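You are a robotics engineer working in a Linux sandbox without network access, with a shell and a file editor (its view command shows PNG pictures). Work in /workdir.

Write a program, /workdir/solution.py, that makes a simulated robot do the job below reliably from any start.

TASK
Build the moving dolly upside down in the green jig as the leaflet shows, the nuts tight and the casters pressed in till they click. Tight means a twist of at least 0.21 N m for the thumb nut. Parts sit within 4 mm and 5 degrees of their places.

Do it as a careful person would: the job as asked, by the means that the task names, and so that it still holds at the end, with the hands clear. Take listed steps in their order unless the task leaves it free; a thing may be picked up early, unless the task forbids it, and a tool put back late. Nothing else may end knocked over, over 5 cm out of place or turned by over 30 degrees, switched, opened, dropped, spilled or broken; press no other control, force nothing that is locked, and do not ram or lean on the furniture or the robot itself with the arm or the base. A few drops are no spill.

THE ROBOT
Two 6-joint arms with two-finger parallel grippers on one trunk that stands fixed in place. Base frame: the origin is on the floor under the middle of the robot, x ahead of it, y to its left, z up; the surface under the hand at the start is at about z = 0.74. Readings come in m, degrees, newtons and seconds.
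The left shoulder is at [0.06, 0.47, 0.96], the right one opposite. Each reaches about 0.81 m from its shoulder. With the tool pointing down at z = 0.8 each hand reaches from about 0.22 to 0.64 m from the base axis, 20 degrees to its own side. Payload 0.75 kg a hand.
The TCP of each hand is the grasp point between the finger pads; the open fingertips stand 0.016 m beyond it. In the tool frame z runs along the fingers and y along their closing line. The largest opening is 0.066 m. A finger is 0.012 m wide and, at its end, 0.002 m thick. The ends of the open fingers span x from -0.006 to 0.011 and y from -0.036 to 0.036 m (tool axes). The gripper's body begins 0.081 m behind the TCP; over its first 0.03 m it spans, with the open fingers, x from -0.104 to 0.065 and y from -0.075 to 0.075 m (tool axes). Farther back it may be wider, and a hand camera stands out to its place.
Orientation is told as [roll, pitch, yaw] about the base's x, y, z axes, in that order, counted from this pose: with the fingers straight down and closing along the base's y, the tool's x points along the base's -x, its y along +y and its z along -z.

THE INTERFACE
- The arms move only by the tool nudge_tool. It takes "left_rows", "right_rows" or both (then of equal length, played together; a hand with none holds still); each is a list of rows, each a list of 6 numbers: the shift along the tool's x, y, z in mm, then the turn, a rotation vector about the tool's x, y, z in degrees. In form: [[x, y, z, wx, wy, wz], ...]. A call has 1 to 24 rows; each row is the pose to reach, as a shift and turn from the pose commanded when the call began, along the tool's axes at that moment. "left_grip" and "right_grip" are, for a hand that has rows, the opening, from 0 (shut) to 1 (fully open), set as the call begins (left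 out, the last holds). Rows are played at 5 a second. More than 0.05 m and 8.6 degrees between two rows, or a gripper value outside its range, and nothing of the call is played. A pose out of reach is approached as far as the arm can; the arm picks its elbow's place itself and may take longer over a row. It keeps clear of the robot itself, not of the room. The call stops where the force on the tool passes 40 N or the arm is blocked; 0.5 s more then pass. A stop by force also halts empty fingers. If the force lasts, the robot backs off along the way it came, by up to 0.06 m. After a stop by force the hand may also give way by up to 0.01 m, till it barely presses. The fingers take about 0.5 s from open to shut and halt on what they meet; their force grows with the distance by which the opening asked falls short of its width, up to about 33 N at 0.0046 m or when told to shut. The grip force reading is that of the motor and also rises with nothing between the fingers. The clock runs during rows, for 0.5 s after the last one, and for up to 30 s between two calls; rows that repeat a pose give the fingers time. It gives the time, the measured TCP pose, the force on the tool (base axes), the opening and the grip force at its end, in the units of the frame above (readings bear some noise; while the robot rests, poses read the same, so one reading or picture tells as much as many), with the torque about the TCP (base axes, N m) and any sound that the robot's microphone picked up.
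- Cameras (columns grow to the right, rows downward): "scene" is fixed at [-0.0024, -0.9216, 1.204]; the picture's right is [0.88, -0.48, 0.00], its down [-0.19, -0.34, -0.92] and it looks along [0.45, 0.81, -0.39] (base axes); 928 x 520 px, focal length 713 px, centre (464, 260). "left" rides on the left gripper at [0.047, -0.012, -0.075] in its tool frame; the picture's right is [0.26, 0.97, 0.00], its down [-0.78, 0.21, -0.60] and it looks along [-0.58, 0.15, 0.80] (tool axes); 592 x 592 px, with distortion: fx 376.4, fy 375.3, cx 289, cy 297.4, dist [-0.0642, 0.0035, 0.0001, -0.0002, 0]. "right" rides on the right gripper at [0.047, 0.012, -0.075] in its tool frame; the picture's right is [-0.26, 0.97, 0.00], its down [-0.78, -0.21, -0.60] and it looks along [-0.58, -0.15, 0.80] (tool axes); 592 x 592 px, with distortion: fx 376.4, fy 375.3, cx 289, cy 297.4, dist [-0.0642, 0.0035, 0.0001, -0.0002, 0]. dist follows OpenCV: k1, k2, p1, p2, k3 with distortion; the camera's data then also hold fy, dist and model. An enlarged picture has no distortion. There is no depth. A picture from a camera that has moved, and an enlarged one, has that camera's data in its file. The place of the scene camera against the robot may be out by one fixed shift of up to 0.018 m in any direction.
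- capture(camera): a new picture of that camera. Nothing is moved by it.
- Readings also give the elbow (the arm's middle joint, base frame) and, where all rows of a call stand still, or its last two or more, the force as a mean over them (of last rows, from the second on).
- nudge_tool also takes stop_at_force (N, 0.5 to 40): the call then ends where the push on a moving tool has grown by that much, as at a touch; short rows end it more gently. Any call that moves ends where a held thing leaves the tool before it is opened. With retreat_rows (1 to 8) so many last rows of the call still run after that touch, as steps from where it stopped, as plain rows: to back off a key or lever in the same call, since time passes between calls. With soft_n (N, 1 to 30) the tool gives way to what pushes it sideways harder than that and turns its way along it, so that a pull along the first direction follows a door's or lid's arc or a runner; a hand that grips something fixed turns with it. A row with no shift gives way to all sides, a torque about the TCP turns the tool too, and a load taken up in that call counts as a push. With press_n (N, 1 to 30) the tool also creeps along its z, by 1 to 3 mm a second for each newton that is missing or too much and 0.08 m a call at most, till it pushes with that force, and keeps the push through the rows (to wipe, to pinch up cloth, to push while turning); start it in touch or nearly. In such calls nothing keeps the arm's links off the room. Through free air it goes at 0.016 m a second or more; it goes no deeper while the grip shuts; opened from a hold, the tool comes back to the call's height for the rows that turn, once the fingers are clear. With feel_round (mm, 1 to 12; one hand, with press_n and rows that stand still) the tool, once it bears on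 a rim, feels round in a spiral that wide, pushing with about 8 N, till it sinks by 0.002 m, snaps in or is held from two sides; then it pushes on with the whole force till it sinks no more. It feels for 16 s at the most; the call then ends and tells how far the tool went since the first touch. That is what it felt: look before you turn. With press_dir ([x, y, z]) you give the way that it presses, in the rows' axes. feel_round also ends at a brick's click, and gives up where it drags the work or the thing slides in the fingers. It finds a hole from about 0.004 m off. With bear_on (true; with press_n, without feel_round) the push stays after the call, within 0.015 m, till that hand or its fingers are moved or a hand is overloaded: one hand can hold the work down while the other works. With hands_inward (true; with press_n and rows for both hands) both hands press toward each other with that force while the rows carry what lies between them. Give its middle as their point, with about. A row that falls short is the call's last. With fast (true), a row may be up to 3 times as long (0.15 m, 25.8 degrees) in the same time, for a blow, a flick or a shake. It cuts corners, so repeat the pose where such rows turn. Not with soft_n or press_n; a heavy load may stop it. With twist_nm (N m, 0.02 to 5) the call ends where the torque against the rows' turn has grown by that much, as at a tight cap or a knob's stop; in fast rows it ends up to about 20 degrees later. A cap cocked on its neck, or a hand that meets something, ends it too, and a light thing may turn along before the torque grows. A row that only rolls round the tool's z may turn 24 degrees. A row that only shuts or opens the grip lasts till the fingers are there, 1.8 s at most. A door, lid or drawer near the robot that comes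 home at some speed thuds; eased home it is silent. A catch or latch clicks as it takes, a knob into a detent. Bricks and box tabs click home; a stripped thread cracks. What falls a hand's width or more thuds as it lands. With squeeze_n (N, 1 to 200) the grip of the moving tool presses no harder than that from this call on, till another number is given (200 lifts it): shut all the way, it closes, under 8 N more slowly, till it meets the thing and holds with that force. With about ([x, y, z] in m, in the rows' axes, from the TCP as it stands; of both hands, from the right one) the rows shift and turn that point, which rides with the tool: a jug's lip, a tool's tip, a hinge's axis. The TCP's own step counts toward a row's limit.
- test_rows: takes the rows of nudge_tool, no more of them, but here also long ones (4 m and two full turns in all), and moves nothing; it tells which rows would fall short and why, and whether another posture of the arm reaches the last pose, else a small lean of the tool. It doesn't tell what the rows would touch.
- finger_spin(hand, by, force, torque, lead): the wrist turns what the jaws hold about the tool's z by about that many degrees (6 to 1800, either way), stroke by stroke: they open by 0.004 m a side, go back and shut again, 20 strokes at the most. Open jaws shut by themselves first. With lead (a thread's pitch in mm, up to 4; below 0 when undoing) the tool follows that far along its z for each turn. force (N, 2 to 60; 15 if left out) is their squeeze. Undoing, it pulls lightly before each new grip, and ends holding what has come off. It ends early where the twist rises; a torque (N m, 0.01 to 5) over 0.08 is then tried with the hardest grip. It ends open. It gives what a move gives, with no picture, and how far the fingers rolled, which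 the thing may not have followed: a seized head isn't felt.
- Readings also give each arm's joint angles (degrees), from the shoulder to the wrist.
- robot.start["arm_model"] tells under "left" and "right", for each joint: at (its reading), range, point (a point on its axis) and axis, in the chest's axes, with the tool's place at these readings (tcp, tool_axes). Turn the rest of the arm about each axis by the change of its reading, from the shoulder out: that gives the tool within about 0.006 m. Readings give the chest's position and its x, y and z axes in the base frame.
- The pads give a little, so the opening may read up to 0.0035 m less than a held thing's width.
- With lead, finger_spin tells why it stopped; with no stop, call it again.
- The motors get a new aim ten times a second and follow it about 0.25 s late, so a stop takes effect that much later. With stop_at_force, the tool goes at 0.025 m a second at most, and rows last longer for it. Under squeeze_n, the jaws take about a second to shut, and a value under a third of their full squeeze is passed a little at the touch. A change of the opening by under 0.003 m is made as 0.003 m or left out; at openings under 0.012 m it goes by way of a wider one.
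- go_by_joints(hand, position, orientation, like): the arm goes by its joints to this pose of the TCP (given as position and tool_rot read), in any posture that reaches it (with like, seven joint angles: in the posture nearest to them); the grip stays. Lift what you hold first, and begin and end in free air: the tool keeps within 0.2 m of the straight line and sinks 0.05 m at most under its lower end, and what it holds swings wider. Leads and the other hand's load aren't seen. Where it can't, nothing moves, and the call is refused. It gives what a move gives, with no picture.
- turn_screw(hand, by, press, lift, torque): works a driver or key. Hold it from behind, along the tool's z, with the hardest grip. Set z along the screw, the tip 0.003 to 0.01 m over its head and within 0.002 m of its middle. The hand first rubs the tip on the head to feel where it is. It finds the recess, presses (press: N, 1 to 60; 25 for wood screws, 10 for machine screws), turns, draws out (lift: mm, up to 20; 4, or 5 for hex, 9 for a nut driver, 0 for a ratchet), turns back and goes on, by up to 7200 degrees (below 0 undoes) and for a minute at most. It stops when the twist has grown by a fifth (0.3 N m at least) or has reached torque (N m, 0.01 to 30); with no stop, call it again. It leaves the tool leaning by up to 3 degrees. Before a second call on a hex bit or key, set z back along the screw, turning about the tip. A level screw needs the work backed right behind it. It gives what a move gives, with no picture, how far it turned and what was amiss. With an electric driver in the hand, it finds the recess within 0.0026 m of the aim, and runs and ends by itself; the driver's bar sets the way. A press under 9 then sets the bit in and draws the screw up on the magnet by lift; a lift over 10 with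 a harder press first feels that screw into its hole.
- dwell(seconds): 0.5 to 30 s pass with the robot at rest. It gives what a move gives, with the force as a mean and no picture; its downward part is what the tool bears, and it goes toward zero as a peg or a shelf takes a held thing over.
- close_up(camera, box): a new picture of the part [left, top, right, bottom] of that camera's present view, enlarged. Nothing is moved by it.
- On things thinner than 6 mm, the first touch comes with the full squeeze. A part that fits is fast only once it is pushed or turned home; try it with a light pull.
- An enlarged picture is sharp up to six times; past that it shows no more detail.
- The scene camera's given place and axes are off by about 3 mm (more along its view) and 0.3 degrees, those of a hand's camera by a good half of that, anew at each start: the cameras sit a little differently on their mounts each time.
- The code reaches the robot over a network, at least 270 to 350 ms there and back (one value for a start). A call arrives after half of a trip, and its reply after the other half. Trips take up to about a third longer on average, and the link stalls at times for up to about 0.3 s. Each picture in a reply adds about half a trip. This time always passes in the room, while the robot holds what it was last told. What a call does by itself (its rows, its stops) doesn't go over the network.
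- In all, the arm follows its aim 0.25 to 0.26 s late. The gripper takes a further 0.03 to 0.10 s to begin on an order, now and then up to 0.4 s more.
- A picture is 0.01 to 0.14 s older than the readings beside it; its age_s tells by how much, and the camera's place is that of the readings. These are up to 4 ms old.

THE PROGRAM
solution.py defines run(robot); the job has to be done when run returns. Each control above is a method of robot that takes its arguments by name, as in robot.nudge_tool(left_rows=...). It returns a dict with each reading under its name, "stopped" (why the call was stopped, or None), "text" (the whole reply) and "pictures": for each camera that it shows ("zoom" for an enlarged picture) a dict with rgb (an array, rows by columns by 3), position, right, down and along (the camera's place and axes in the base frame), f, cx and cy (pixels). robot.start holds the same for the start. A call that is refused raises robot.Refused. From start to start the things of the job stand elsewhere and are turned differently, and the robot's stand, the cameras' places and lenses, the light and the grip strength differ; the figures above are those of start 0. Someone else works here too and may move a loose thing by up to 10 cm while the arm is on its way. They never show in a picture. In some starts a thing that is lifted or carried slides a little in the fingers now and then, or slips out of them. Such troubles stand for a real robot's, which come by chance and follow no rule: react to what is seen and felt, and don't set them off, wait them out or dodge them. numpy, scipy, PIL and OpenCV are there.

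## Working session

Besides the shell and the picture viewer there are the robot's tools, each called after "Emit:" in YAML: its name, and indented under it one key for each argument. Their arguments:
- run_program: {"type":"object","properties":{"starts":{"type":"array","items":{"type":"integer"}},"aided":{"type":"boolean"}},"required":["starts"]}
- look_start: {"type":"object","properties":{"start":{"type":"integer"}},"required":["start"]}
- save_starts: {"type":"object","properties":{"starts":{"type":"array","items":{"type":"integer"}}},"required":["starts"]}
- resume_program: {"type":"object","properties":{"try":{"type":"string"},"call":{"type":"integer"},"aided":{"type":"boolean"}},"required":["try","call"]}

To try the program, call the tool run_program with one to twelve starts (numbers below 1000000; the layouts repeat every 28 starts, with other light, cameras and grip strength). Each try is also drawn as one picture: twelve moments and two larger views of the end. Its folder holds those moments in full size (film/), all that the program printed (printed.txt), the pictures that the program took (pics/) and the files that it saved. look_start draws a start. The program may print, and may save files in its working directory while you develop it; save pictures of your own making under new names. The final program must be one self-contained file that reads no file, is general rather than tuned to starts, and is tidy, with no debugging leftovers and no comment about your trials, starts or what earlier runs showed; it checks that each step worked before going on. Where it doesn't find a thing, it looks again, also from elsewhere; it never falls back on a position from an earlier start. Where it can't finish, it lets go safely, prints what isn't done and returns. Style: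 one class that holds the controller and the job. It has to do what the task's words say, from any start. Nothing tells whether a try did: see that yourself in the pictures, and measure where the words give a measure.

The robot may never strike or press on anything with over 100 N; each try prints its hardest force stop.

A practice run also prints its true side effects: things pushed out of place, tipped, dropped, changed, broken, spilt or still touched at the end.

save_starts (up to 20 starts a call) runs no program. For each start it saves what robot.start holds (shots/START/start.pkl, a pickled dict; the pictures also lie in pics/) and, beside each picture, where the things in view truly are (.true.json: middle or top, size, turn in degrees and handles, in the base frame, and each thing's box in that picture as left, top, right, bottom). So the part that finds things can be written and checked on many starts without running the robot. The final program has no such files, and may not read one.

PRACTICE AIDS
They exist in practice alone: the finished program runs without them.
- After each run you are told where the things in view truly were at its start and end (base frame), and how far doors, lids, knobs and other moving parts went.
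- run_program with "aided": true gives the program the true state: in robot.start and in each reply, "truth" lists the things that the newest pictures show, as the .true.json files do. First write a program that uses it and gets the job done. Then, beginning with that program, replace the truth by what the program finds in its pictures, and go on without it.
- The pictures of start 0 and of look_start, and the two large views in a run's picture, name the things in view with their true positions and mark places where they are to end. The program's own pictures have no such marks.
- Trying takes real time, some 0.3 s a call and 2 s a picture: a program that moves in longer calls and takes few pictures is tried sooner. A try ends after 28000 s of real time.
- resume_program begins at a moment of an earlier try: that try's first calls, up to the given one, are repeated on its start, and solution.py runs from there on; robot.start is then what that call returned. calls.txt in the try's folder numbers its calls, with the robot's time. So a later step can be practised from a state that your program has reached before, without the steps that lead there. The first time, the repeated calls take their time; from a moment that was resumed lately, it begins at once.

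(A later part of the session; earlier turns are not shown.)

```bash
cd /workdir; cat dev/src/d_arm.py
```

```text
# ---------------------------------------------------------------- arms

UPPER_ARM, FOREARM, HAND = np.hypot(60, 300), 300.0, 199.7
CRANK = np.arctan2(60, 300)
TOOL_AXES = np.array([[0.0, 0, 1], [0, 1, 0], [-1, 0, 0]])
LOWEST = rad([-120, -80, 14, -130, 14, -166])
HIGHEST = rad([120, 68.5, 160, 130, 119, 166])
FRICTION = rad([0.27, 0.75, 0.48, 0.12, 0.1, 0.33])
STIFFNESS = 1000 * np.array([170, 170, 170, 22, 22, 22])


def forward(joints, longer=(0, 0)):
    """The tool's pose from the shoulder."""
    q = np.moveaxis(joints, -1, 0)
    out = (UPPER_ARM + longer[0]) * np.sin(q[1] + CRANK) + (FOREARM + longer[1]) * np.sin(q[1] + q[2])
    up = (UPPER_ARM + longer[0]) * np.cos(q[1] + CRANK) + (FOREARM + longer[1]) * np.cos(q[1] + q[2])
    axes = about(Z, q[0]) @ about(Y, q[1] + q[2] - np.pi / 2) @ about(X, q[3]) @ about(Y, q[4])
    axes = axes @ about(X, q[5]) @ TOOL_AXES
    return pose(np.stack([out * np.cos(q[0]), out * np.sin(q[0]), up], -1) + HAND * axes[..., 2], axes)


def backward(frame, longer=(0, 0)):
    """The joints for a pose from the shoulder, with the elbow up and the wrist bent forward."""
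    wrist = frame[..., :3, 3] - HAND * frame[..., :3, 2]
    upper, fore = UPPER_ARM + longer[0], FOREARM + longer[1]
    span = np.clip(norm(wrist, axis=-1), 20, upper + fore - 0.01)
    bearing = np.arctan2(wrist[..., 1], wrist[..., 0])
    slant = np.arctan2(norm(wrist[..., :2], axis=-1), wrist[..., 2])
    shoulder = slant - np.arccos((upper ** 2 + span ** 2 - fore ** 2) / (2 * upper * span)) - CRANK
    forearm = slant + np.arccos((fore ** 2 + span ** 2 - upper ** 2) / (2 * fore * span))
    rest = about(Y, np.pi / 2 - forearm) @ about(Z, -bearing) @ frame[..., :3, :3] @ TOOL_AXES.T
    return np.stack([bearing, shoulder, forearm - shoulder, np.arctan2(rest[..., 1, 0], -rest[..., 2, 0]),
                     np.arccos(np.clip(rest[..., 0, 0], -1, 1)),
                     np.arctan2(rest[..., 0, 1], rest[..., 0, 2])], -1)


def levers(joints):
    """How strongly the arm's weight pulls on each joint, from -1 to 1."""
    q = np.moveaxis(joints, -1, 0)
    level, slope = np.sin(q[1] + q[2]), -np.cos(q[1] + q[2])
    roll = -level * np.sin(q[3]) * np.sin(q[4])
    pitch = level * np.cos(q[3]) * np.cos(q[4]) - slope * np.sin(q[4])
    return np.stack([0 * level, (np.sin(q[1] + CRANK) + level) / 2, level, roll, pitch, 0 * level], -1)


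def sag(joints):
    return levers(joints) * rad([0, 1.3, 0.6, 0.55, 0.45, 0])


def strain(joints):
    """A cost for postures near the ends of the arm's reach; infinite beyond them."""
    margin = np.minimum(joints - LOWEST, HIGHEST - joints)
    cost = (np.maximum(0, 1 - margin / rad([10, 5, 42, 30, 12, 15])) ** 2 * [1, 1, 12, 2, 2, 1]).sum(-1)
    return np.where((margin > 0).all(-1), cost, np.inf)


# An arm's errors: place and turn of its shoulder, joint offsets, bending under its own weight,
# link lengths, and place and turn of its camera.
ERROR_SPREAD = np.r_[200, 200, 40, rad([0.4, 0.4, 20]), rad([0.01, 1, 1, 3, 3, 3]),
                     rad([0.01, 0.5, 0.5, 0.3, 0.3, 0.01]), 1, 1, 0.6, 0.6, 0.6, rad([0.2, 0.2, 0.2])]


def shoulder_frame(arm, errors):
    return moved(pose(arm.shoulder), errors[:6])


def camera_frame(arm, joints, errors=None):
    errors = arm.errors if errors is None else errors
    true = joints + errors[6:12] + errors[12:18] * levers(joints)
    return shoulder_frame(arm, errors) @ forward(true, errors[18:20]) @ moved(inverse(arm.fingers), errors[20:])


def tool_frame(arm, joints):
    """Where the fingers truly are when the joints read so."""
    return camera_frame(arm, joints) @ arm.fingers


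def joints_for(arm, frame):
    """What the joints read when the fingers truly are at this pose."""
    errors = arm.errors
    flange = inverse(shoulder_frame(arm, errors)) @ frame @ inverse(moved(inverse(arm.fingers), errors[20:]) @ arm.fingers)
    joints = backward(flange, errors[18:20]) - errors[6:12]
    return joints - errors[12:18] * levers(joints)


def pushing(arm, joints, force, point):
    """How far the joints must aim beyond a posture for a point on the tool to push with a force."""
    local = spot(inverse(tool_frame(arm, joints)), point)
    return force @ slopes(lambda q: spot(tool_frame(arm, q), local), joints, [1e-5] * 6) / STIFFNESS


def adjust(arm):
    """Fits the arm's errors to all its sightings of things whose place is known."""
    joints = np.array([s.joints for s in arm.sightings])
    relative = np.array([s.relative for s in arm.sightings])
    wanted = np.array([s.frame for s in arm.sightings])
    scales = np.array([s.scale for s in arm.sightings])

    def misses(errors):
        return (scales @ step_to(camera_frame(arm, joints, errors) @ relative, wanted)[..., None]).ravel()

    for _ in range(5):
        miss, rates = misses(arm.errors), slopes(misses, arm.errors, 1e-4 * ERROR_SPREAD)
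        weight = np.repeat(1 / (1 + (miss.reshape(-1, 6) ** 2).sum(1) / 30), 6)
        weight = np.maximum(weight, 1.0 if _ < 2 else 0.0)
        matrix = rates.T @ (rates * weight[:, None]) + np.diag(ERROR_SPREAD ** -2)
        arm.errors = arm.errors - np.linalg.solve(matrix, rates.T @ (weight * miss) + arm.errors / ERROR_SPREAD ** 2)
    arm.doubt = inverse(matrix)
    return np.sqrt((misses(arm.errors).reshape(-1, 6) ** 2).mean(1))


# ---------------------------------------------------------------- room

GAPS = (0, 1, 2, 4, 6, 9, 14, 20)


def relief(things):
    """The height of the things over each square millimetre of the table, widened by each gap."""
    height = np.zeros(CELLS, np.float32)
    for thing in things:
        for body in thing.form.bodies:
            corners = carry(thing.frame, body.corners)[:, :2] - CORNER
            low = np.clip(np.floor(corners.min(0)), 0, CELLS).astype(int)
            high = np.clip(np.ceil(corners.max(0)) + 1, 0, CELLS).astype(int)
            x, y = np.arange(low[0], high[0])[:, None] + CORNER[0], np.arange(low[1], high[1]) + CORNER[1]
            top = np.full((len(x), len(y)), np.inf, np.float32)
            bottom = -top
            for a, b, c, d in body.planes @ inverse(thing.frame):
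                level = -(a * x + b * y + d - 0.2) / (c if abs(c) > 1e-4 else 1e-4)
                top, bottom = (np.minimum(top, level), bottom) if c > -1e-4 else (top, np.maximum(bottom, level))
            patch = height[low[0]:high[0], low[1]:high[1]]
            patch[:] = np.maximum(patch, np.where(top >= bottom, top, 0))
    layers = [height.astype(np.float16)]
    for widen in np.diff(GAPS):
        height = cv2.dilate(height, cv2.getStructuringElement(cv2.MORPH_ELLIPSE, (2 * widen + 1,) * 2))
        layers.append(height.astype(np.float16))
    return np.stack(layers, -1)


def clearance(room, points):
    """About how far each point is from the relief, up to the widest gap; below zero inside it."""
    cell = np.clip(np.rint(points[..., :2] - CORNER), 0, np.array(CELLS) - 1).astype(int)
    over = points[..., 2:].astype(np.float32) - room[cell[..., 0], cell[..., 1]]
    gaps = np.float32(np.r_[0, GAPS[:-1]])
    distance = np.minimum(np.hypot(gaps, np.maximum(over, 0)).min(-1), GAPS[-1])
    return np.where(over[..., 0] < 0, over[..., 0], distance)


def hand_shape():
    """Points on the shut gripper, the way each moves as it opens, and the extra room each needs."""
    points, ways = [], []
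    for side in (-1, 1):
        blade = finger_blade(side, 0).edges
        fine, coarse = wire(blade, 4), wire(blade, 11)
        points += [fine[fine[:, 2] > -4], coarse[coarse[:, 2] <= -4], wire(finger_root(side, 0).edges, 24)]
        ways += [np.tile(side * Y / 2, (sum(map(len, points[-3:])), 1))]
    for body in (block(64, 152, -112, -81), block(26, 44, -96, -63, (58, 0)), block(84, 66, -165, -108, (-72, 0)),
                 block(56, 56, -235, -112)):
        points.append(np.r_[wire(body.edges, 26), skin(body, 34)[0]])
        ways.append(0 * points[-1])
    points = np.vstack(points)
    return points, np.vstack(ways), np.clip(-points[:, 2] / 20, 0, 4)


HAND_POINTS, HAND_WAYS, HAND_SPARE = hand_shape()


def hand_gap(room, tools, openings):
    """The least clearance of the gripper at each of some poses."""
    openings, gaps = np.broadcast_to(openings, len(tools)), [[]]
    for first in range(0, len(tools), 400):
        points = HAND_POINTS + HAND_WAYS * openings[first:first + 400, None, None]
        gaps.append((clearance(room, carry(tools[first:first + 400], points)) - HAND_SPARE).min(1))
    return np.concatenate(gaps)


def resting_height(room, form, frame):
    """The level on which a shape would rest if it were lowered, or None if it would not lie steady."""
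    points = carry(frame, np.r_[form.points, form.hull])
    cell = np.clip(np.rint(points[:, :2] - CORNER), 0, np.array(CELLS) - 1).astype(int)
    under, around = room[cell[:, 0], cell[:, 1], 0], room[cell[:, 0], cell[:, 1], 5]
    level = float(around.max())
    local = (points - points.mean(0)) @ frame[:3, :3] if form.size > 100 else points - points.mean(0)
    borne = local[under > level - 0.7, :2] / np.abs(local[:, :2]).max(0)
    steady = all((borne * sign > 0.45).all(1).any() for sign in ([1, 1], [1, -1], [-1, 1], [-1, -1]))
    return level if steady and (form.size > 100 or under.min() > level - 0.7) else None


def rests_of(kind):
    """The poses in which a kind can lie at the table's origin."""
    yaws = about(Z, rad(np.arange(0, 360, 15)))
    if kind == "caster":
        return np.concatenate([pose(lift * Z - yaws @ rest @ AXLE, yaws @ rest) for rest, lift in CASTER_RESTS])
    if kind == "nut":
        return np.r_[pose(NUT * Z, yaws), pose(13.85 * Z, yaws @ about(X, np.pi / 2))]
    return pose(-FORMS[kind].corners[:, 2].min() * Z, about(Z, rad([0, 90, 0, 90, 30, 60, 120, 150])))


# ---------------------------------------------------------------- grips

TIP = np.array([3.0, 0, 16])
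DOWN = np.diag([-1.0, 1, -1])


def grip_set(rows):
    """Grips from rows of (fingertips' middle, tool axes, width, cost, purpose) in a thing's own frame.

    A grip's purpose is to "fit" the thing, only to "turn" it over, or only to "shift" it as it lies.
    """
    tips, axes, widths, costs, purposes = (np.array(column) for column in zip(*rows))
    return SimpleNamespace(poses=pose(tips, axes) @ pose(-TIP), widths=1.0 * widths, costs=costs, purposes=purposes)


def leaning(lean, roll=0):
    return about(X, rad(roll)) @ about(Y, rad(lean)) @ DOWN


def bar_grips(widths, top, offsets):
    """Across a bar, which has these widths at the three heights of the fingertips."""
    return grip_set([([x, 0, z], leaning(lean, roll), width, (x / 25) ** 2 + (lean / 45) ** 2 + (roll / 7) ** 2 + (z - 7) ** 2 / 12, "fit")
                     for x in offsets for z, width in zip((7, 11, 14), widths) for lean in range(-50, 51, 10)
                     for roll in (-12, -6, 0, 6, 12) if z + width / 2 * np.sin(rad(abs(roll))) < top - 4])


def rim_tip(lean, depth):
    """Where the fingertips are when they reach some depth past the middle of a disc."""
    return [-2 * np.cos(rad(lean)), 0, 0] + leaning(lean)[:, 2] * depth


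def washer_grips():
    """By the rim: past it on a peg, or with the very tips where it lies flat."""
    rows = [(rim_tip(lean, 3), leaning(lean), 26, (lean / 25) ** 2, "fit") for lean in range(-50, 51, 5)]
    for lean in range(-30, 31, 10):
        along = leaning(lean)[:, 0]
        rows.append((4.8 * np.sign(along[2]) * along, leaning(lean), 26, 6 + (lean / 12) ** 2, "fit"))
    return grip_set(rows)


def nut_grips():
    """By the rim, from above or, to turn it over, from below."""
    rows = [(about(Z, rad(yaw)) @ rim_tip(lean, depth), about(Z, rad(yaw)) @ leaning(lean, roll), 27.7,
             (lean / 25) ** 2 + (roll / 7) ** 2 + (yaw / 9) ** 2 + (3 - depth) / 2, "fit")
            for lean in (-55, -48, -40, -30, -20, -10, 0, 10, 20, 30, 40, 48, 55)
            for depth in (3, 0) for yaw in (0, -12, 12) for roll in (0, -12, 12)]
    flipped = np.array([1, -1, -1])
    return grip_set(rows + [(rim_tip(lean, 0) * flipped, leaning(lean) * flipped[:, None], 27.7, 1, "turn")
                            for lean in (-70, -60, -50, -40, -30, 0, 30, 40, 50, 60, 70)])


def caster_grips():
    """By the faces of the fork, by its edges, by the stem, or by the tread of the wheel."""
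    rows = []
    for flip, flare in ((1, 0.36), (-1, 0.21)):
        flipped = np.array([flip, flip, 1])
        rows += [([4, 0, 17], leaning(lean) * flipped, 27, (lean / 30) ** 2 + 2 * (lean == 0) + (flip < 0), "fit" if abs(lean) < 35 else "turn")
                 for lean in range(-60, 61, 10)]
        for side in (-1, 1):
            lying = np.array([Z, side * X, side * Y]).T
            for lean in (-45, -30, -15, 0, 15, 30, 38, 45, 52):
                axes = leaning(lean)
                tip = [15.8, 0, 8.8] + 14 * axes[:, 2] + (4.8 + 14 * flare) * axes[:, 0] if lean > 10 else [6 - lean / 12, 0, -2]
                rows.append(([1.3, 0, 0] + lying @ tip, about(Y, rad(5.2)) @ lying @ axes * flipped, 35, (lean / 60) ** 2, "turn"))
            for lean, along in ((-40, 9), (-18, 9.5), (3 if flip < 0 else -5, 11)):
                for axes in (lying @ leaning(lean, roll) for roll in (-46, -33, -18, 0, 18, 33, 46)):
                    rows.append((4 * unit(axes[:, 2] * [1, 1, 0]) - along * Z, axes * flipped, 9.2, 2, "turn"))
            rows += [(AXLE - 4 * side * Y, about(Y, rad(22 + yaw)) @ lying @ leaning(lean) * flipped, 50, 2 + (lean / 50) ** 2, "shift")
                     for yaw in (-44, -22, 0, 22, 44) for lean in (-45, -30, 0, 30, 45) if yaw + lean > -40 and (yaw < 40 or lean > -10)]
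    return grip_set(rows)


GRIPS = {"slat": bar_grips((40, 40, 40), BAR, (-80, -60, -40, -20, 0, 20, 40, 60, 80)),
         "rail": bar_grips((56, 56, 52), BAR, (-50, -30, -15, 0, 15, 30, 50)),
         "board": bar_grips((50, 50), BOARD, (-50, -30, -15, 0, 15, 30, 50)),
         "washer": washer_grips(), "nut": nut_grips(), "caster": caster_grips()}
SYMMETRY = {kind: pose(np.zeros(3), about(Z, np.arange(count) * 2 * np.pi / count))
            for kind, count in (("slat", 2), ("rail", 2), ("board", 2), ("washer", 24), ("nut", 10), ("caster", 1))}


def slips(form):
    """Ways in which a shape may have swung or slid between the pads, in the tool frame."""
    pad, angles = TIP - 4 * Z, np.array([6] if form.size > 100 else [8, 16, 30, 45, 60])
    return np.r_[pose(pad, about(Y, rad(np.r_[angles, -angles]))) @ pose(-pad), pose([7 * X, -7 * X, 6 * Z, -6 * Z])]


def efforts(arm, room, frames, poses, widths, axial=False, lenient=False):
    """For each frame of a thing and each grip, how awkward it is for an arm; infinite if impossible.

    The hand must also be able to rise from there and, if axial, to draw back along its fingers.
    """
    tools = frames[:, None] @ poses
    slant = np.degrees(np.arccos(np.clip(-tools[..., 2, 2], -1, 1)))
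    wrist = spot(tools, (-HAND - 60) * Z) - arm.shoulder - arm.errors[:3]
    likely = (slant < 68 + 10 * lenient) & (np.abs(tools[..., 2, 1]) < 0.75 + 0.1 * lenient)
    likely &= (wrist[..., 0] > 150) | (wrist[..., 2] > 0) | lenient
    cost, limit = np.where(likely, np.maximum(slant - 50, 0) / 5, np.inf), 14 + 16 * lenient
    exits = [] if lenient else [shifted(tools, 45 * Z)] + [tools @ pose(-70 * Z)] * axial
    for weight, there in zip((1, 0.2, 0.2), [tools] + exits):
        if (cost < limit).any():
            cost[cost < limit] += weight * strain(joints_for(arm, there[cost < limit]))
    likely = cost < limit
    gaps = hand_gap(room, tools[likely], np.broadcast_to(np.minimum(widths + 7, 66), cost.shape)[likely])
    cost[likely] += np.where(gaps > 0.5 - 2.5 * lenient, np.maximum(5 - gaps, 0) ** 2 / 3, np.inf)
    return np.where(likely, cost, np.inf)



# ---------------------------------------------------------------- finding guides by touch

def feet_of(kind):
    """The points with which a kind meets its guides."""
    return np.outer([-1, 1], 100 * X) if FORMS[kind].size > 100 else FORMS[kind].corners[:, 2].min() * Z[None]


class Search:
    """A cloud of guesses (x, y, yaw) at where some guides truly are, from where they were seen."""

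    def __init__(self, kind, dice):
        self.ends, self.lengthwise = feet_of(kind)[:, 0], kind in ("rail", "slat")
        spread = (1.6, 0.8, 0.3) if self.lengthwise else (1.1, 1.1, 0.3) if kind in ("board", "caster") else (0.8, 0.8, 0)
        cloud = dice.standard_normal((600, 3)) * np.exp(0.35 * dice.standard_normal((600, 1))) * spread
        self.cloud = np.clip(np.r_[cloud, -cloud], -4.5, 4.5) * [1, 1, rad(1) * self.ends.any()]
        self.weights = np.ones(len(self.cloud))

    def places(self, shifts):
        return shifts[..., None, :2] + shifts[..., None, 2:] * np.outer(self.ends, [0, 1])

    def chances(self, places):
        """For each guess and each foot set down this far from its seen place, the chance that it goes in."""
        miss = places[..., None, :, :] - self.places(self.cloud)
        if self.lengthwise:
            miss[..., 0] = np.maximum(miss[..., 0] * np.sign(self.ends), 0)
        return 0.5 + 0.5 * np.tanh((1.4 - norm(miss, axis=-1)) / 0.5)

    def aim(self):
        """The shift that most likely gets all feet in."""
        shifts = np.r_[np.zeros((1, 3)), self.cloud[:400] * [0.9, 0.9, 0.6]]
        return shifts[(self.chances(self.places(shifts)).prod(-1) @ self.weights).argmax()]

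    def failed(self, feet):
        """Learns from a try; of two feet, a much lower one has probably gone in."""
        chances, high, low = self.chances(feet[:, :2]), feet[:, 2].argmax(), feet[:, 2].argmin()
        if feet[high, 2] > feet[low, 2] + 2:
            self.weights *= (1.1 - chances[:, high]) * (0.3 + chances[:, low])
        else:
            self.weights *= (1.15 - chances.prod(1)) * (2 - chances).prod(1)
        self.weights /= self.weights.max()
```

```bash
cd /workdir; sed -n 1,400p dev/src/e_class.py
```

```text
COUNTS = {"board": 2, "rack": 1, "rail": 2, "slat": 1, "holder": 1, "caster": 4, "nut": 4, "washer": 4}
PITCH, NOSE, SEATED = 1.25, 5.2, JIG_TOP + BAR + BOARD + 2 + NUT
DROP = 8.0
TOURS = {"right": ((150, 0), (-120, -120), (-110, -340), (50, -380), (220, -400), (220, -250), (60, -230)),
         "left": ((-130, 100), (-90, 250), (110, 250), (110, 430), (-90, 430))}


def among(thing, things):
    return any(thing is other for other in things)


class Trouble(Exception):
    """A step did not go as planned."""


class Stuck(Trouble):
    """No arm can get at a thing."""


class Lost(Trouble):
    """A thing is nowhere to be seen."""


class Builder:
    """Drives both arms and builds the dolly."""

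    def __init__(self, robot):
        self.robot = robot
        self.reading = robot.start
        self.dice = np.random.default_rng(0)
        self.things, self.rooms, self.waiting = [], [], []
        self.arms = [self.new_arm("right", -1), self.new_arm("left", 1)]
        self.right, self.left = self.arms

    def note(self, *words):
        pass

    # ------------------------------------------------------------ readings and motion

    def new_arm(self, name, side):
        start = self.robot.start
        base = 1000 * (np.array(start["arm_model"][name]["point"][1]) + start["chest position"])
        arm = SimpleNamespace(name=name, side=side, base=base, shoulder=base - [450, 0, 740],
                              errors=np.zeros(len(ERROR_SPREAD)), doubt=np.diag(ERROR_SPREAD ** 2),
                              sightings=[], sent=None, way=np.zeros(6), trim=np.zeros(6), held=None, aim=None,
                              table=np.log([135, 115, 100]))
        arm.mount = inverse(pose(base) @ forward(self.joints(arm))) @ camera_reading(start["pictures"][name])
        arm.fingers = inverse(arm.mount)
        return arm

    def call(self, control, **arguments):
        try:
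            reply = getattr(self.robot, control)(**arguments)
        except self.robot.Refused as refusal:
            raise Trouble(f"{control} was refused: {refusal}") from refusal
        if "left_position" in reply:
            self.reading = reply
        return reply

    def joints(self, arm):
        """The arm's joints, from their own readings and from the finer reading of the tool."""
        coarse = rad(self.reading[arm.name + "_joint angles"])[[0, 1, 3, 4, 5, 6]]
        coarse[[0, 3, 5]] *= -arm.side
        axes = Rotation.from_euler("xyz", self.reading[arm.name + "_tool_rot"], degrees=True).as_matrix()
        tool = pose(1000 * np.array(self.reading[arm.name + "_position"]) - arm.base, axes * [-1, 1, -1])

        def miss(joints):
            return step_to(forward(joints), tool) / np.r_[[0.12] * 3, rad([0.04] * 3)]

        rates = slopes(miss, coarse, [1e-5] * 6)
        return coarse - np.linalg.solve(rates.T @ rates + np.eye(6) / rad(0.15) ** 2, rates.T @ miss(coarse))

    def tool(self, arm):
        return tool_frame(arm, self.joints(arm))

    def opening(self, arm):
        return 1000 * self.reading[arm.name + "_width"]

    def anchor(self, arm):
        """Tells the arm outright to stay where it is, so that its command is known again."""
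        joints = self.joints(arm)
        arm.sent = joints - sag(joints)
        frame, like = forward(arm.sent), np.degrees(arm.sent)
        like[[0, 3, 5]] *= -arm.side
        angles = Rotation.from_matrix(frame[:3, :3] * [-1, 1, -1]).as_euler("xyz", degrees=True)
        self.call("go_by_joints", hand=arm.name, position=((frame[:3, 3] + arm.base) / 1000).tolist(),
                  orientation=angles.tolist(), like=np.insert(like, 2, 0).tolist())

    def send(self, arm, commands, grip=None, **options):
        """Plays joint commands as rows. Returns the last reply."""
        if grip is not None:
            options[arm.name + "_grip"] = float(np.clip(grip / 66, 0, 1))
        rows = []
        for command in commands:
            last = rows[-1] if rows else arm.sent
            step = step_to(forward(command), forward(last))
            parts = int(max(norm(step[:3]) / 46, norm(step[3:]) / rad(24 if options.get("fast") else 8))) + 1
            rows += list(np.linspace(last, command, parts + 1)[1:])
        for first in range(0, len(rows), 24):
            batch = np.array(rows[first:first + 24])
            relative = inverse(forward(arm.sent)) @ forward(batch)
            options[arm.name + "_rows"] = np.c_[relative[:, :3, 3], np.degrees(turn_vector(relative[:, :3, :3]))].tolist()
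            reply = self.call("nudge_tool", **options)
            arm.sent = batch[-1]
            if reply["stopped"] or "out of reach" in reply["text"]:
                self.anchor(arm)
                if "twist_nm" in options:
                    break
                raise Trouble(f"the {arm.name} arm was stopped: {reply['stopped'] or 'out of reach'}")
        return reply

    def play(self, arm, path, grip=None, pause=0, rest=1, lead=0.8, **options):
        """Moves through postures, leading each joint by its sag and friction."""
        commands, extreme = [], self.joints(arm)
        for joints in path:
            change = joints - extreme
            onward = (change * arm.way > 0) | (np.abs(change) > rad(0.05))
            arm.way, extreme = np.where(onward, np.sign(change), arm.way), np.where(onward, joints, extreme)
            commands.append(joints - sag(joints) + lead * FRICTION * arm.way + arm.trim)
        commands, arm.aim = np.clip(commands, LOWEST, HIGHEST + rad(2)), path[-1]
        return self.send(arm, [arm.sent] * pause + list(commands) + [commands[-1]] * rest, grip, **options)

    def glide(self, arm, frame, stride=8.0, grip=None, **options):
        """Moves the tool along a straight line."""
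        start = self.tool(arm)
        step = step_to(frame, start)
        count = int(max(norm(step[:3]), 200 * norm(step[3:])) / stride) + 1
        frames = moved(start, np.arange(1, count + 1)[:, None] / count * step)
        return self.play(arm, joints_for(arm, frames), grip, **options)

    def ramp(self, arm, tool, pivot, opening, up=Z):
        """A way down to a pose on which the hand also swings a little about a point.

        The swing keeps all large joints sliding, so that their friction cannot deflect that point.
        Returns the postures as a function of heights and of a step to the side.
        """
        def frames(swings, heights, aside):
            return moved(moved(pose(pivot), aside), np.concatenate(np.broadcast_arrays(
                heights[:, None] * up, np.clip(heights, 0, 20)[:, None] * swings), -1)) @ pose(-pivot) @ tool

        swings = rad(0.22) * circle(1, 0, sides=12)
        start, end = (frames(swings, np.array([height]), np.zeros(6)) for height in (18.0, 0.0))
        change = np.abs(joints_for(arm, start) - joints_for(arm, end))[:, :3] / rad([0.9, 1.8, 1.8])
        cost = strain(joints_for(arm, start)) / 4 - 3 * np.minimum(change, 1.3).min(1) - np.minimum(hand_gap(self.room(), start, opening), 4)
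        return lambda heights, aside=np.zeros(6): joints_for(arm, frames(swings[cost.argmin()], np.array(heights, float), aside))

    def follow(self, arm, path, gain=0.8, **options):
        """Plays a path that ends in free air and learns how far the arm falls short."""
        self.play(arm, path, **options)
        self.note("follow", step_to(self.tool(arm), tool_frame(arm, path[-1])))
        arm.trim = arm.trim + gain * (path[-1] - self.joints(arm))

    def room(self, *without):
        """The relief of all that stands on the table."""
        things = [thing for thing in self.things if not among(thing, without + tuple(arm.held for arm in self.arms))]
        key = [(id(thing), thing.frame.tobytes()) for thing in things]
        self.rooms = [entry for entry in self.rooms if entry[0] != key][-1:] + [
            next((entry for entry in self.rooms if entry[0] == key), None) or (key, relief(things))]
        return self.rooms[-1][1]

    def gaps(self, arm, tools, opening):
        """The clearance of the hand, and of what it holds, at each pose."""
        room = self.room()
        gaps = hand_gap(room, tools, opening)
        if arm.held:
            gaps = np.minimum(gaps, clearance(room, carry(tools @ arm.inside, arm.held.form.hull)).min(1))
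        return gaps

    def go(self, arm, goal, grip=None):
        """Moves to a posture by a way that clears the room."""
        start, opening = self.joints(arm), max(grip or 0, self.opening(arm))
        count = int(np.abs(goal - start).max() / rad(2)) + 3
        line = tool_frame(arm, np.linspace(start, goal, count))
        points = HAND_POINTS + opening * HAND_WAYS
        if arm.held:
            points = np.r_[points, carry(arm.inside, arm.held.form.hull)]
        lowest = carry(line, points)[..., 2].min(1)
        inward = unit((arm.shoulder + arm.errors[:3] - line[:, :3, 3]) * [1, 1, 0])
        bulge = np.sin(np.linspace(0, np.pi, count))[:, None].clip(0) ** 0.5 * inward
        wanted = min(15, self.gaps(arm, line[[0, -1]], opening).min() - 1)
        best = -np.inf, None
        for floor, pull in ((0, 0), (45, 0), (75, 0), (75, 60), (105, 0), (105, 70), (145, 0), (145, 70), (145, 140), (210, 120)):
            high = shifted(line, np.maximum(floor - lowest, 0)[:, None] * Z + pull * bulge)
            way = np.r_[[start], np.clip(joints_for(arm, high), LOWEST, HIGHEST), [goal]]
            fine = self.paced(arm, way, 7)
            gaps = self.gaps(arm, tool_frame(arm, fine), opening)
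            spare = (gaps - np.minimum(15, wanted + 2 * np.minimum(np.arange(len(fine)), np.arange(len(fine))[::-1]))).min()
            if spare > best[0] + 1:
                best = spare, way, gaps.min()
            if spare >= 0:
                break
        if best[2] < min(wanted, 2):
            raise Trouble(f"the {arm.name} arm has no clear way")
        arm.trim = np.zeros(6)
        self.play(arm, self.paced(arm, best[1], 28 if arm.held else 38), grip)

    @staticmethod
    def paced(arm, way, stride):
        """Postures along a way, a row apart, starting and ending gently."""
        frames = tool_frame(arm, way)
        steps = step_to(frames[1:], frames[:-1])
        effort = np.maximum(norm(steps[:, :3], axis=1), 290 * norm(steps[:, 3:], axis=1))
        effort = np.maximum(effort, 200 * np.abs(np.diff(way, axis=0)).max(1)) + 1e-6
        done = np.r_[0, np.cumsum(effort)]
        speed = np.ones(int(done[-1] / stride) + 2)
        speed[[0, -1]] = 0.5
        marks = np.cumsum(speed) / speed.sum() * done[-1]
        return np.stack([np.interp(marks, done, column) for column in way.T], 1)

    # ------------------------------------------------------------ looking

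    def look(self, arm):
        picture = self.call("capture", camera=arm.name)["pictures"][arm.name]
        view = develop(picture)
        view.joints, view.opening, view.arm = self.joints(arm), self.opening(arm), arm.name
        self.mount_view(arm, view)
        colour = table_colour(view)
        view.table = arm.table = arm.table if colour is None else colour
        return view

    def mount_view(self, arm, view):
        """Gives a view its place and masks the fingers and the leaflet."""
        bodies = [part(side, view.opening) for part in (finger_blade, finger_root) for side in (-1, 1)]
        margin = 3 if arm.sightings else 14
        view.blind = view.outside | silhouette(seen_from(view, inverse(arm.fingers)), [b.corners for b in bodies], margin)
        view.frame = camera_frame(arm, view.joints)
        view.backdrop = silhouette(view, [carry(thing.frame, thing.form.corners) for thing in self.all("leaflet")], 0)

    def vantage(self, arm, target, distance, along=-Z, roll=None):
        """A posture, clear of everything, from which the camera shows the target between the fingertips and the top."""
        count, along = 2000, unit(np.asarray(along, float))
        sight = unit(along + 0.5 * self.dice.standard_normal((count, 3)) * self.dice.random((count, 1)))
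        farther = 1 + 0.6 * self.dice.random(count) ** 3
        axes = about(sight, self.dice.uniform(-np.pi, np.pi, count)) @ swing(unit(np.array([0, -0.33, 1])), sight)
        tools = pose(target - distance * farther[:, None] * sight, axes) @ arm.fingers
        joints = joints_for(arm, tools)
        cost = strain(joints) + 12 * (1 - sight @ along) + 5 * farther + 0.3 * np.abs(joints - self.joints(arm)).max(1)
        if roll is not None:
            cost += 2 * (joints[:, 5] - roll) ** 2
        for group in np.array_split(np.argsort(cost), 10):
            good = group[(self.gaps(arm, tools[group], 66) > 15) & (cost[group] < 40)]
            if len(good):
                return joints[good[0]]
        raise Trouble(f"the {arm.name} arm cannot get a view")

    def view_of(self, arm, target, distance, along=-Z, roll=None):
        self.go(arm, self.vantage(arm, np.asarray(target, float), distance, along, roll), None if arm.held else 66)
        return self.look(arm)

    def park(self, arm):
        rest = rad([10 * arm.side, -35, 125, 0, 85, 0])
        if np.abs(self.joints(arm) - rest).max() > rad(5):
            self.go(arm, rest)

    def use(self, arm):
        """Gets the other arm out of the way."""
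        self.park(self.left if arm is self.right else self.right)

    def sight_jig(self, arm, view):
        """Finds the jig in a view and corrects the arm's errors by it. Returns whether it did."""
        def apparent(errors):
            return step_to(view.frame @ inverse(camera_frame(arm, view.joints, errors)), np.eye(4))

        rates = slopes(apparent, arm.errors, 1e-4 * ERROR_SPREAD)
        spread = rates @ arm.doubt @ rates.T + loose(1.5, 1.5, 0.2, 0.2)
        frame = np.eye(4)
        if np.trace(spread[:3, :3]) > 30:
            frame = search(JIG, frame, [view], spread, colour_maps(JIG, [view]), rounds=14, count=240)
        found = fit(JIG, frame, [view], spread, prior=np.eye(4), reaches=(14, 9, 5, 3), slack=0)
        self.note("jig", found.quality, found.count, step_to(frame, np.eye(4)), step_to(found.frame, np.eye(4)))
        if found.quality < 0.45 or found.count < 150:
            return False
        noise = inverse(found.information / 3 + 1e-3 * inverse(spread)) + loose(0.3, 0.3, 0.05, 0.05)
        arm.sightings.append(SimpleNamespace(joints=view.joints, relative=inverse(view.frame) @ found.frame,
                                             frame=np.eye(4), scale=np.linalg.cholesky(inverse(noise)).T))
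        self.note("adjust", adjust(arm))
        return True

    def sight_fingers(self, arm, views):
        """Finds where the fingers are from the camera: they alone stay dark in all views."""
        blades = shape([finger_blade(side, views[0].opening) for side in (-1, 1)], 20)
        blades.edges = blades.edges[blades.edges[:, [2, 5]].max(1) > 0]
        view = seen_from(views[0], arm.mount)
        view.tone, view.blind = np.minimum(np.max([v.tone for v in views], 0), 175), view.outside
        found = fit(blades, np.eye(4), [view], loose(2, 2, 0.1, 0.1), reaches=(28, 16, 8, 4), slack=0)
        self.note("fingers", found.quality, found.frame)
        arm.fingers = inverse(arm.mount) @ found.frame
        adjust(arm)

    def calibrate(self, arm):
        """Looks at the jig from many postures to learn the arm's errors. Returns the views."""
        self.use(arm)
        views = []
        for x, y, distance, lean, roll in ((0, 20, 400, (0.3, 0), 0), (0, 0, 330, (0.1, 0.3), 50), (0, 40, 260, (0.5, 0.3), -60),
                                           (-30, 80, 240, (0.3, -0.3), -130), (0, 0, 300, (0, 0), 140), (40, 60, 220, (0.1, 0.5), 90),
                                           (-40, 60, 230, (0.7, 0.7), 0), (0, -60, 260, (-0.2, 0.6), -100)):
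            along = [lean[0], -arm.side * lean[1], -1]
            views.append(self.view_of(arm, [x, y * arm.side, 0], distance, along, rad(roll) * arm.side))
            self.sight_jig(arm, views[-1])
        if len(arm.sightings) < 5:
            raise Trouble(f"the {arm.name} camera does not find the jig")
        self.sight_fingers(arm, views)
        for view in views:
            self.mount_view(arm, view)
        return views

    # ------------------------------------------------------------ finding things

    def add(self, kind, frame, form=None, score=1.0):
        self.things.append(SimpleNamespace(kind=kind, form=form or FORMS[kind], frame=frame, home=None, score=score, setbacks=0))
        return self.things[-1]

    def all(self, kind):
        return [thing for thing in self.things if thing.kind == kind]

    def forget(self, thing):
        self.things = [other for other in self.things if other is not thing]

    def visible(self, *without):
        """The things that can hide others."""
        return [thing for thing in self.things if thing.kind in FORMS and thing.kind != "leaflet" and not among(thing, without)]

    def known(self, *without):
        return self.visible(*without) + self.all("leaflet")

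    def survey(self):
        """Calibrates both arms and finds everything on the table."""
        unknown = self.add("unknown", np.eye(4), shape([block(720, 1200, 0, 75, (70, 0)), solid(
            [[x, y, z] for y in (-300, 300) for x, z in ((190, 0), (335, 290), (460, 290), (460, 0))])], 200))
        self.add("neighbour", np.eye(4), shape([block(800, 120, 0, 90, (70, 600)), block(800, 60, 0, 200, (70, 640))], 200))
        self.add("jig", np.eye(4)).home = np.eye(4)
        for arm in self.arms:
            self.anchor(arm)
        views = self.calibrate(self.right)
        self.add("pedestal", pose(self.right.shoulder + self.right.errors[:3]), shape([block(220, 2000, -300, -35)], 200))
        views.append(self.view_of(self.right, [280, -40, 90], 400, [1, 0.2, -0.8]))
        views += self.tour(self.right, 320)
        between = pose(self.left.base - self.right.base)
        self.left.errors[:6] = step_to(shoulder_frame(self.right, self.right.errors) @ between, pose(self.left.shoulder))
        self.left.doubt[:6, :6] = loose(20, 15, 0.5, 2)
        views += self.calibrate(self.left)[:4] + self.tour(self.left, 340)
        self.forget(unknown)
        leaflet = find_leaflet(views)
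        self.note("leaflet", leaflet.frame, leaflet.quality)
        self.add("leaflet", leaflet.frame)
        for view in views:
            self.mount_view(self.left if view.arm == "left" else self.right, view)
        self.table = table_top(views) & (self.room(*self.visible())[::PLAN_STEP, ::PLAN_STEP, 0] <= 0)
        self.area = cv2.dilate(np.uint8(self.table), np.ones((7, 7), np.uint8)) > 0
        for kind, count in COUNTS.items():
            for found in sightings(kind, views, self.area, (0,), self.known(), count)[:count]:
                if found.score > 0.25:
                    self.add(kind, found.frame, score=found.score)
                    self.note(kind, found.frame, found.score)
        for rack in self.all("rack"):
            rack.home = rack.frame
        self.complete()

    def complete(self):
        """Looks again for the parts that are missing or doubtful, but for washers, which others may hide."""
        for kind in [kind for kind in GRIPS if kind != "washer"]:
            for thing in self.all(kind):
                if thing.score < SURE:
                    with suppress(Lost):
                        self.relocate(thing)
            with suppress(Lost):
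                while len(self.all(kind)) < COUNTS[kind]:
                    self.discover(kind)

    def tour(self, arm, distance):
        """Views of an arm's side of the table."""
        self.use(arm)
        return [self.view_of(arm, [x, y, 0], distance) for x, y in TOURS[arm.name]]

    def views_around(self, centre, distance, spread):
        """Three views of a place, by the arm on its side of the table."""
        arm = self.left if centre[1] > 110 else self.right
        self.use(arm)
        views = []
        for k in range(3):
            way = about(Z, 2.1 * k + self.dice.uniform(0, 0.7)) @ X
            target = np.clip(centre + spread * way, [-170, -440, 0], [300, 450, 50])
            views.append(self.view_of(arm, target, distance, 0.35 * way - Z, rad(80 * k - 80)))
        return views

    def near(self, thing, views):
        """The best match of a thing near its pose; a nut or an upright caster may have turned any way."""
        spread = loose(2, 2, 4, 10) if thing.form.size < 100 else loose(4, 2, 2, 2)
        guesses, found = thing.frame @ (TWISTS if thing.kind == "nut" else np.eye(4)[None]), SimpleNamespace(score=0.0)
        if thing.kind == "caster":
            guesses = thing.frame @ SYMMETRY["washer"] if thing.frame[2, 2] > 0.9 else guesses
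            found = self.refit(thing, best_views(views, thing.form, thing.frame, 3) or views[:1], spread)
            found.score = found.quality * plausible(thing.form, found.frame, self.known(thing))
        if found.score < 0.5:
            found = max(found, match(thing.form, [guesses], views, spread, self.known(thing)), key=lambda found: found.score)
        self.note("near", thing.kind, found.score, getattr(found, "frame", None))
        return found

    def perches(self, kind):
        """Groups of poses in which a kind may stand in a hole or hang on a peg or stud."""
```

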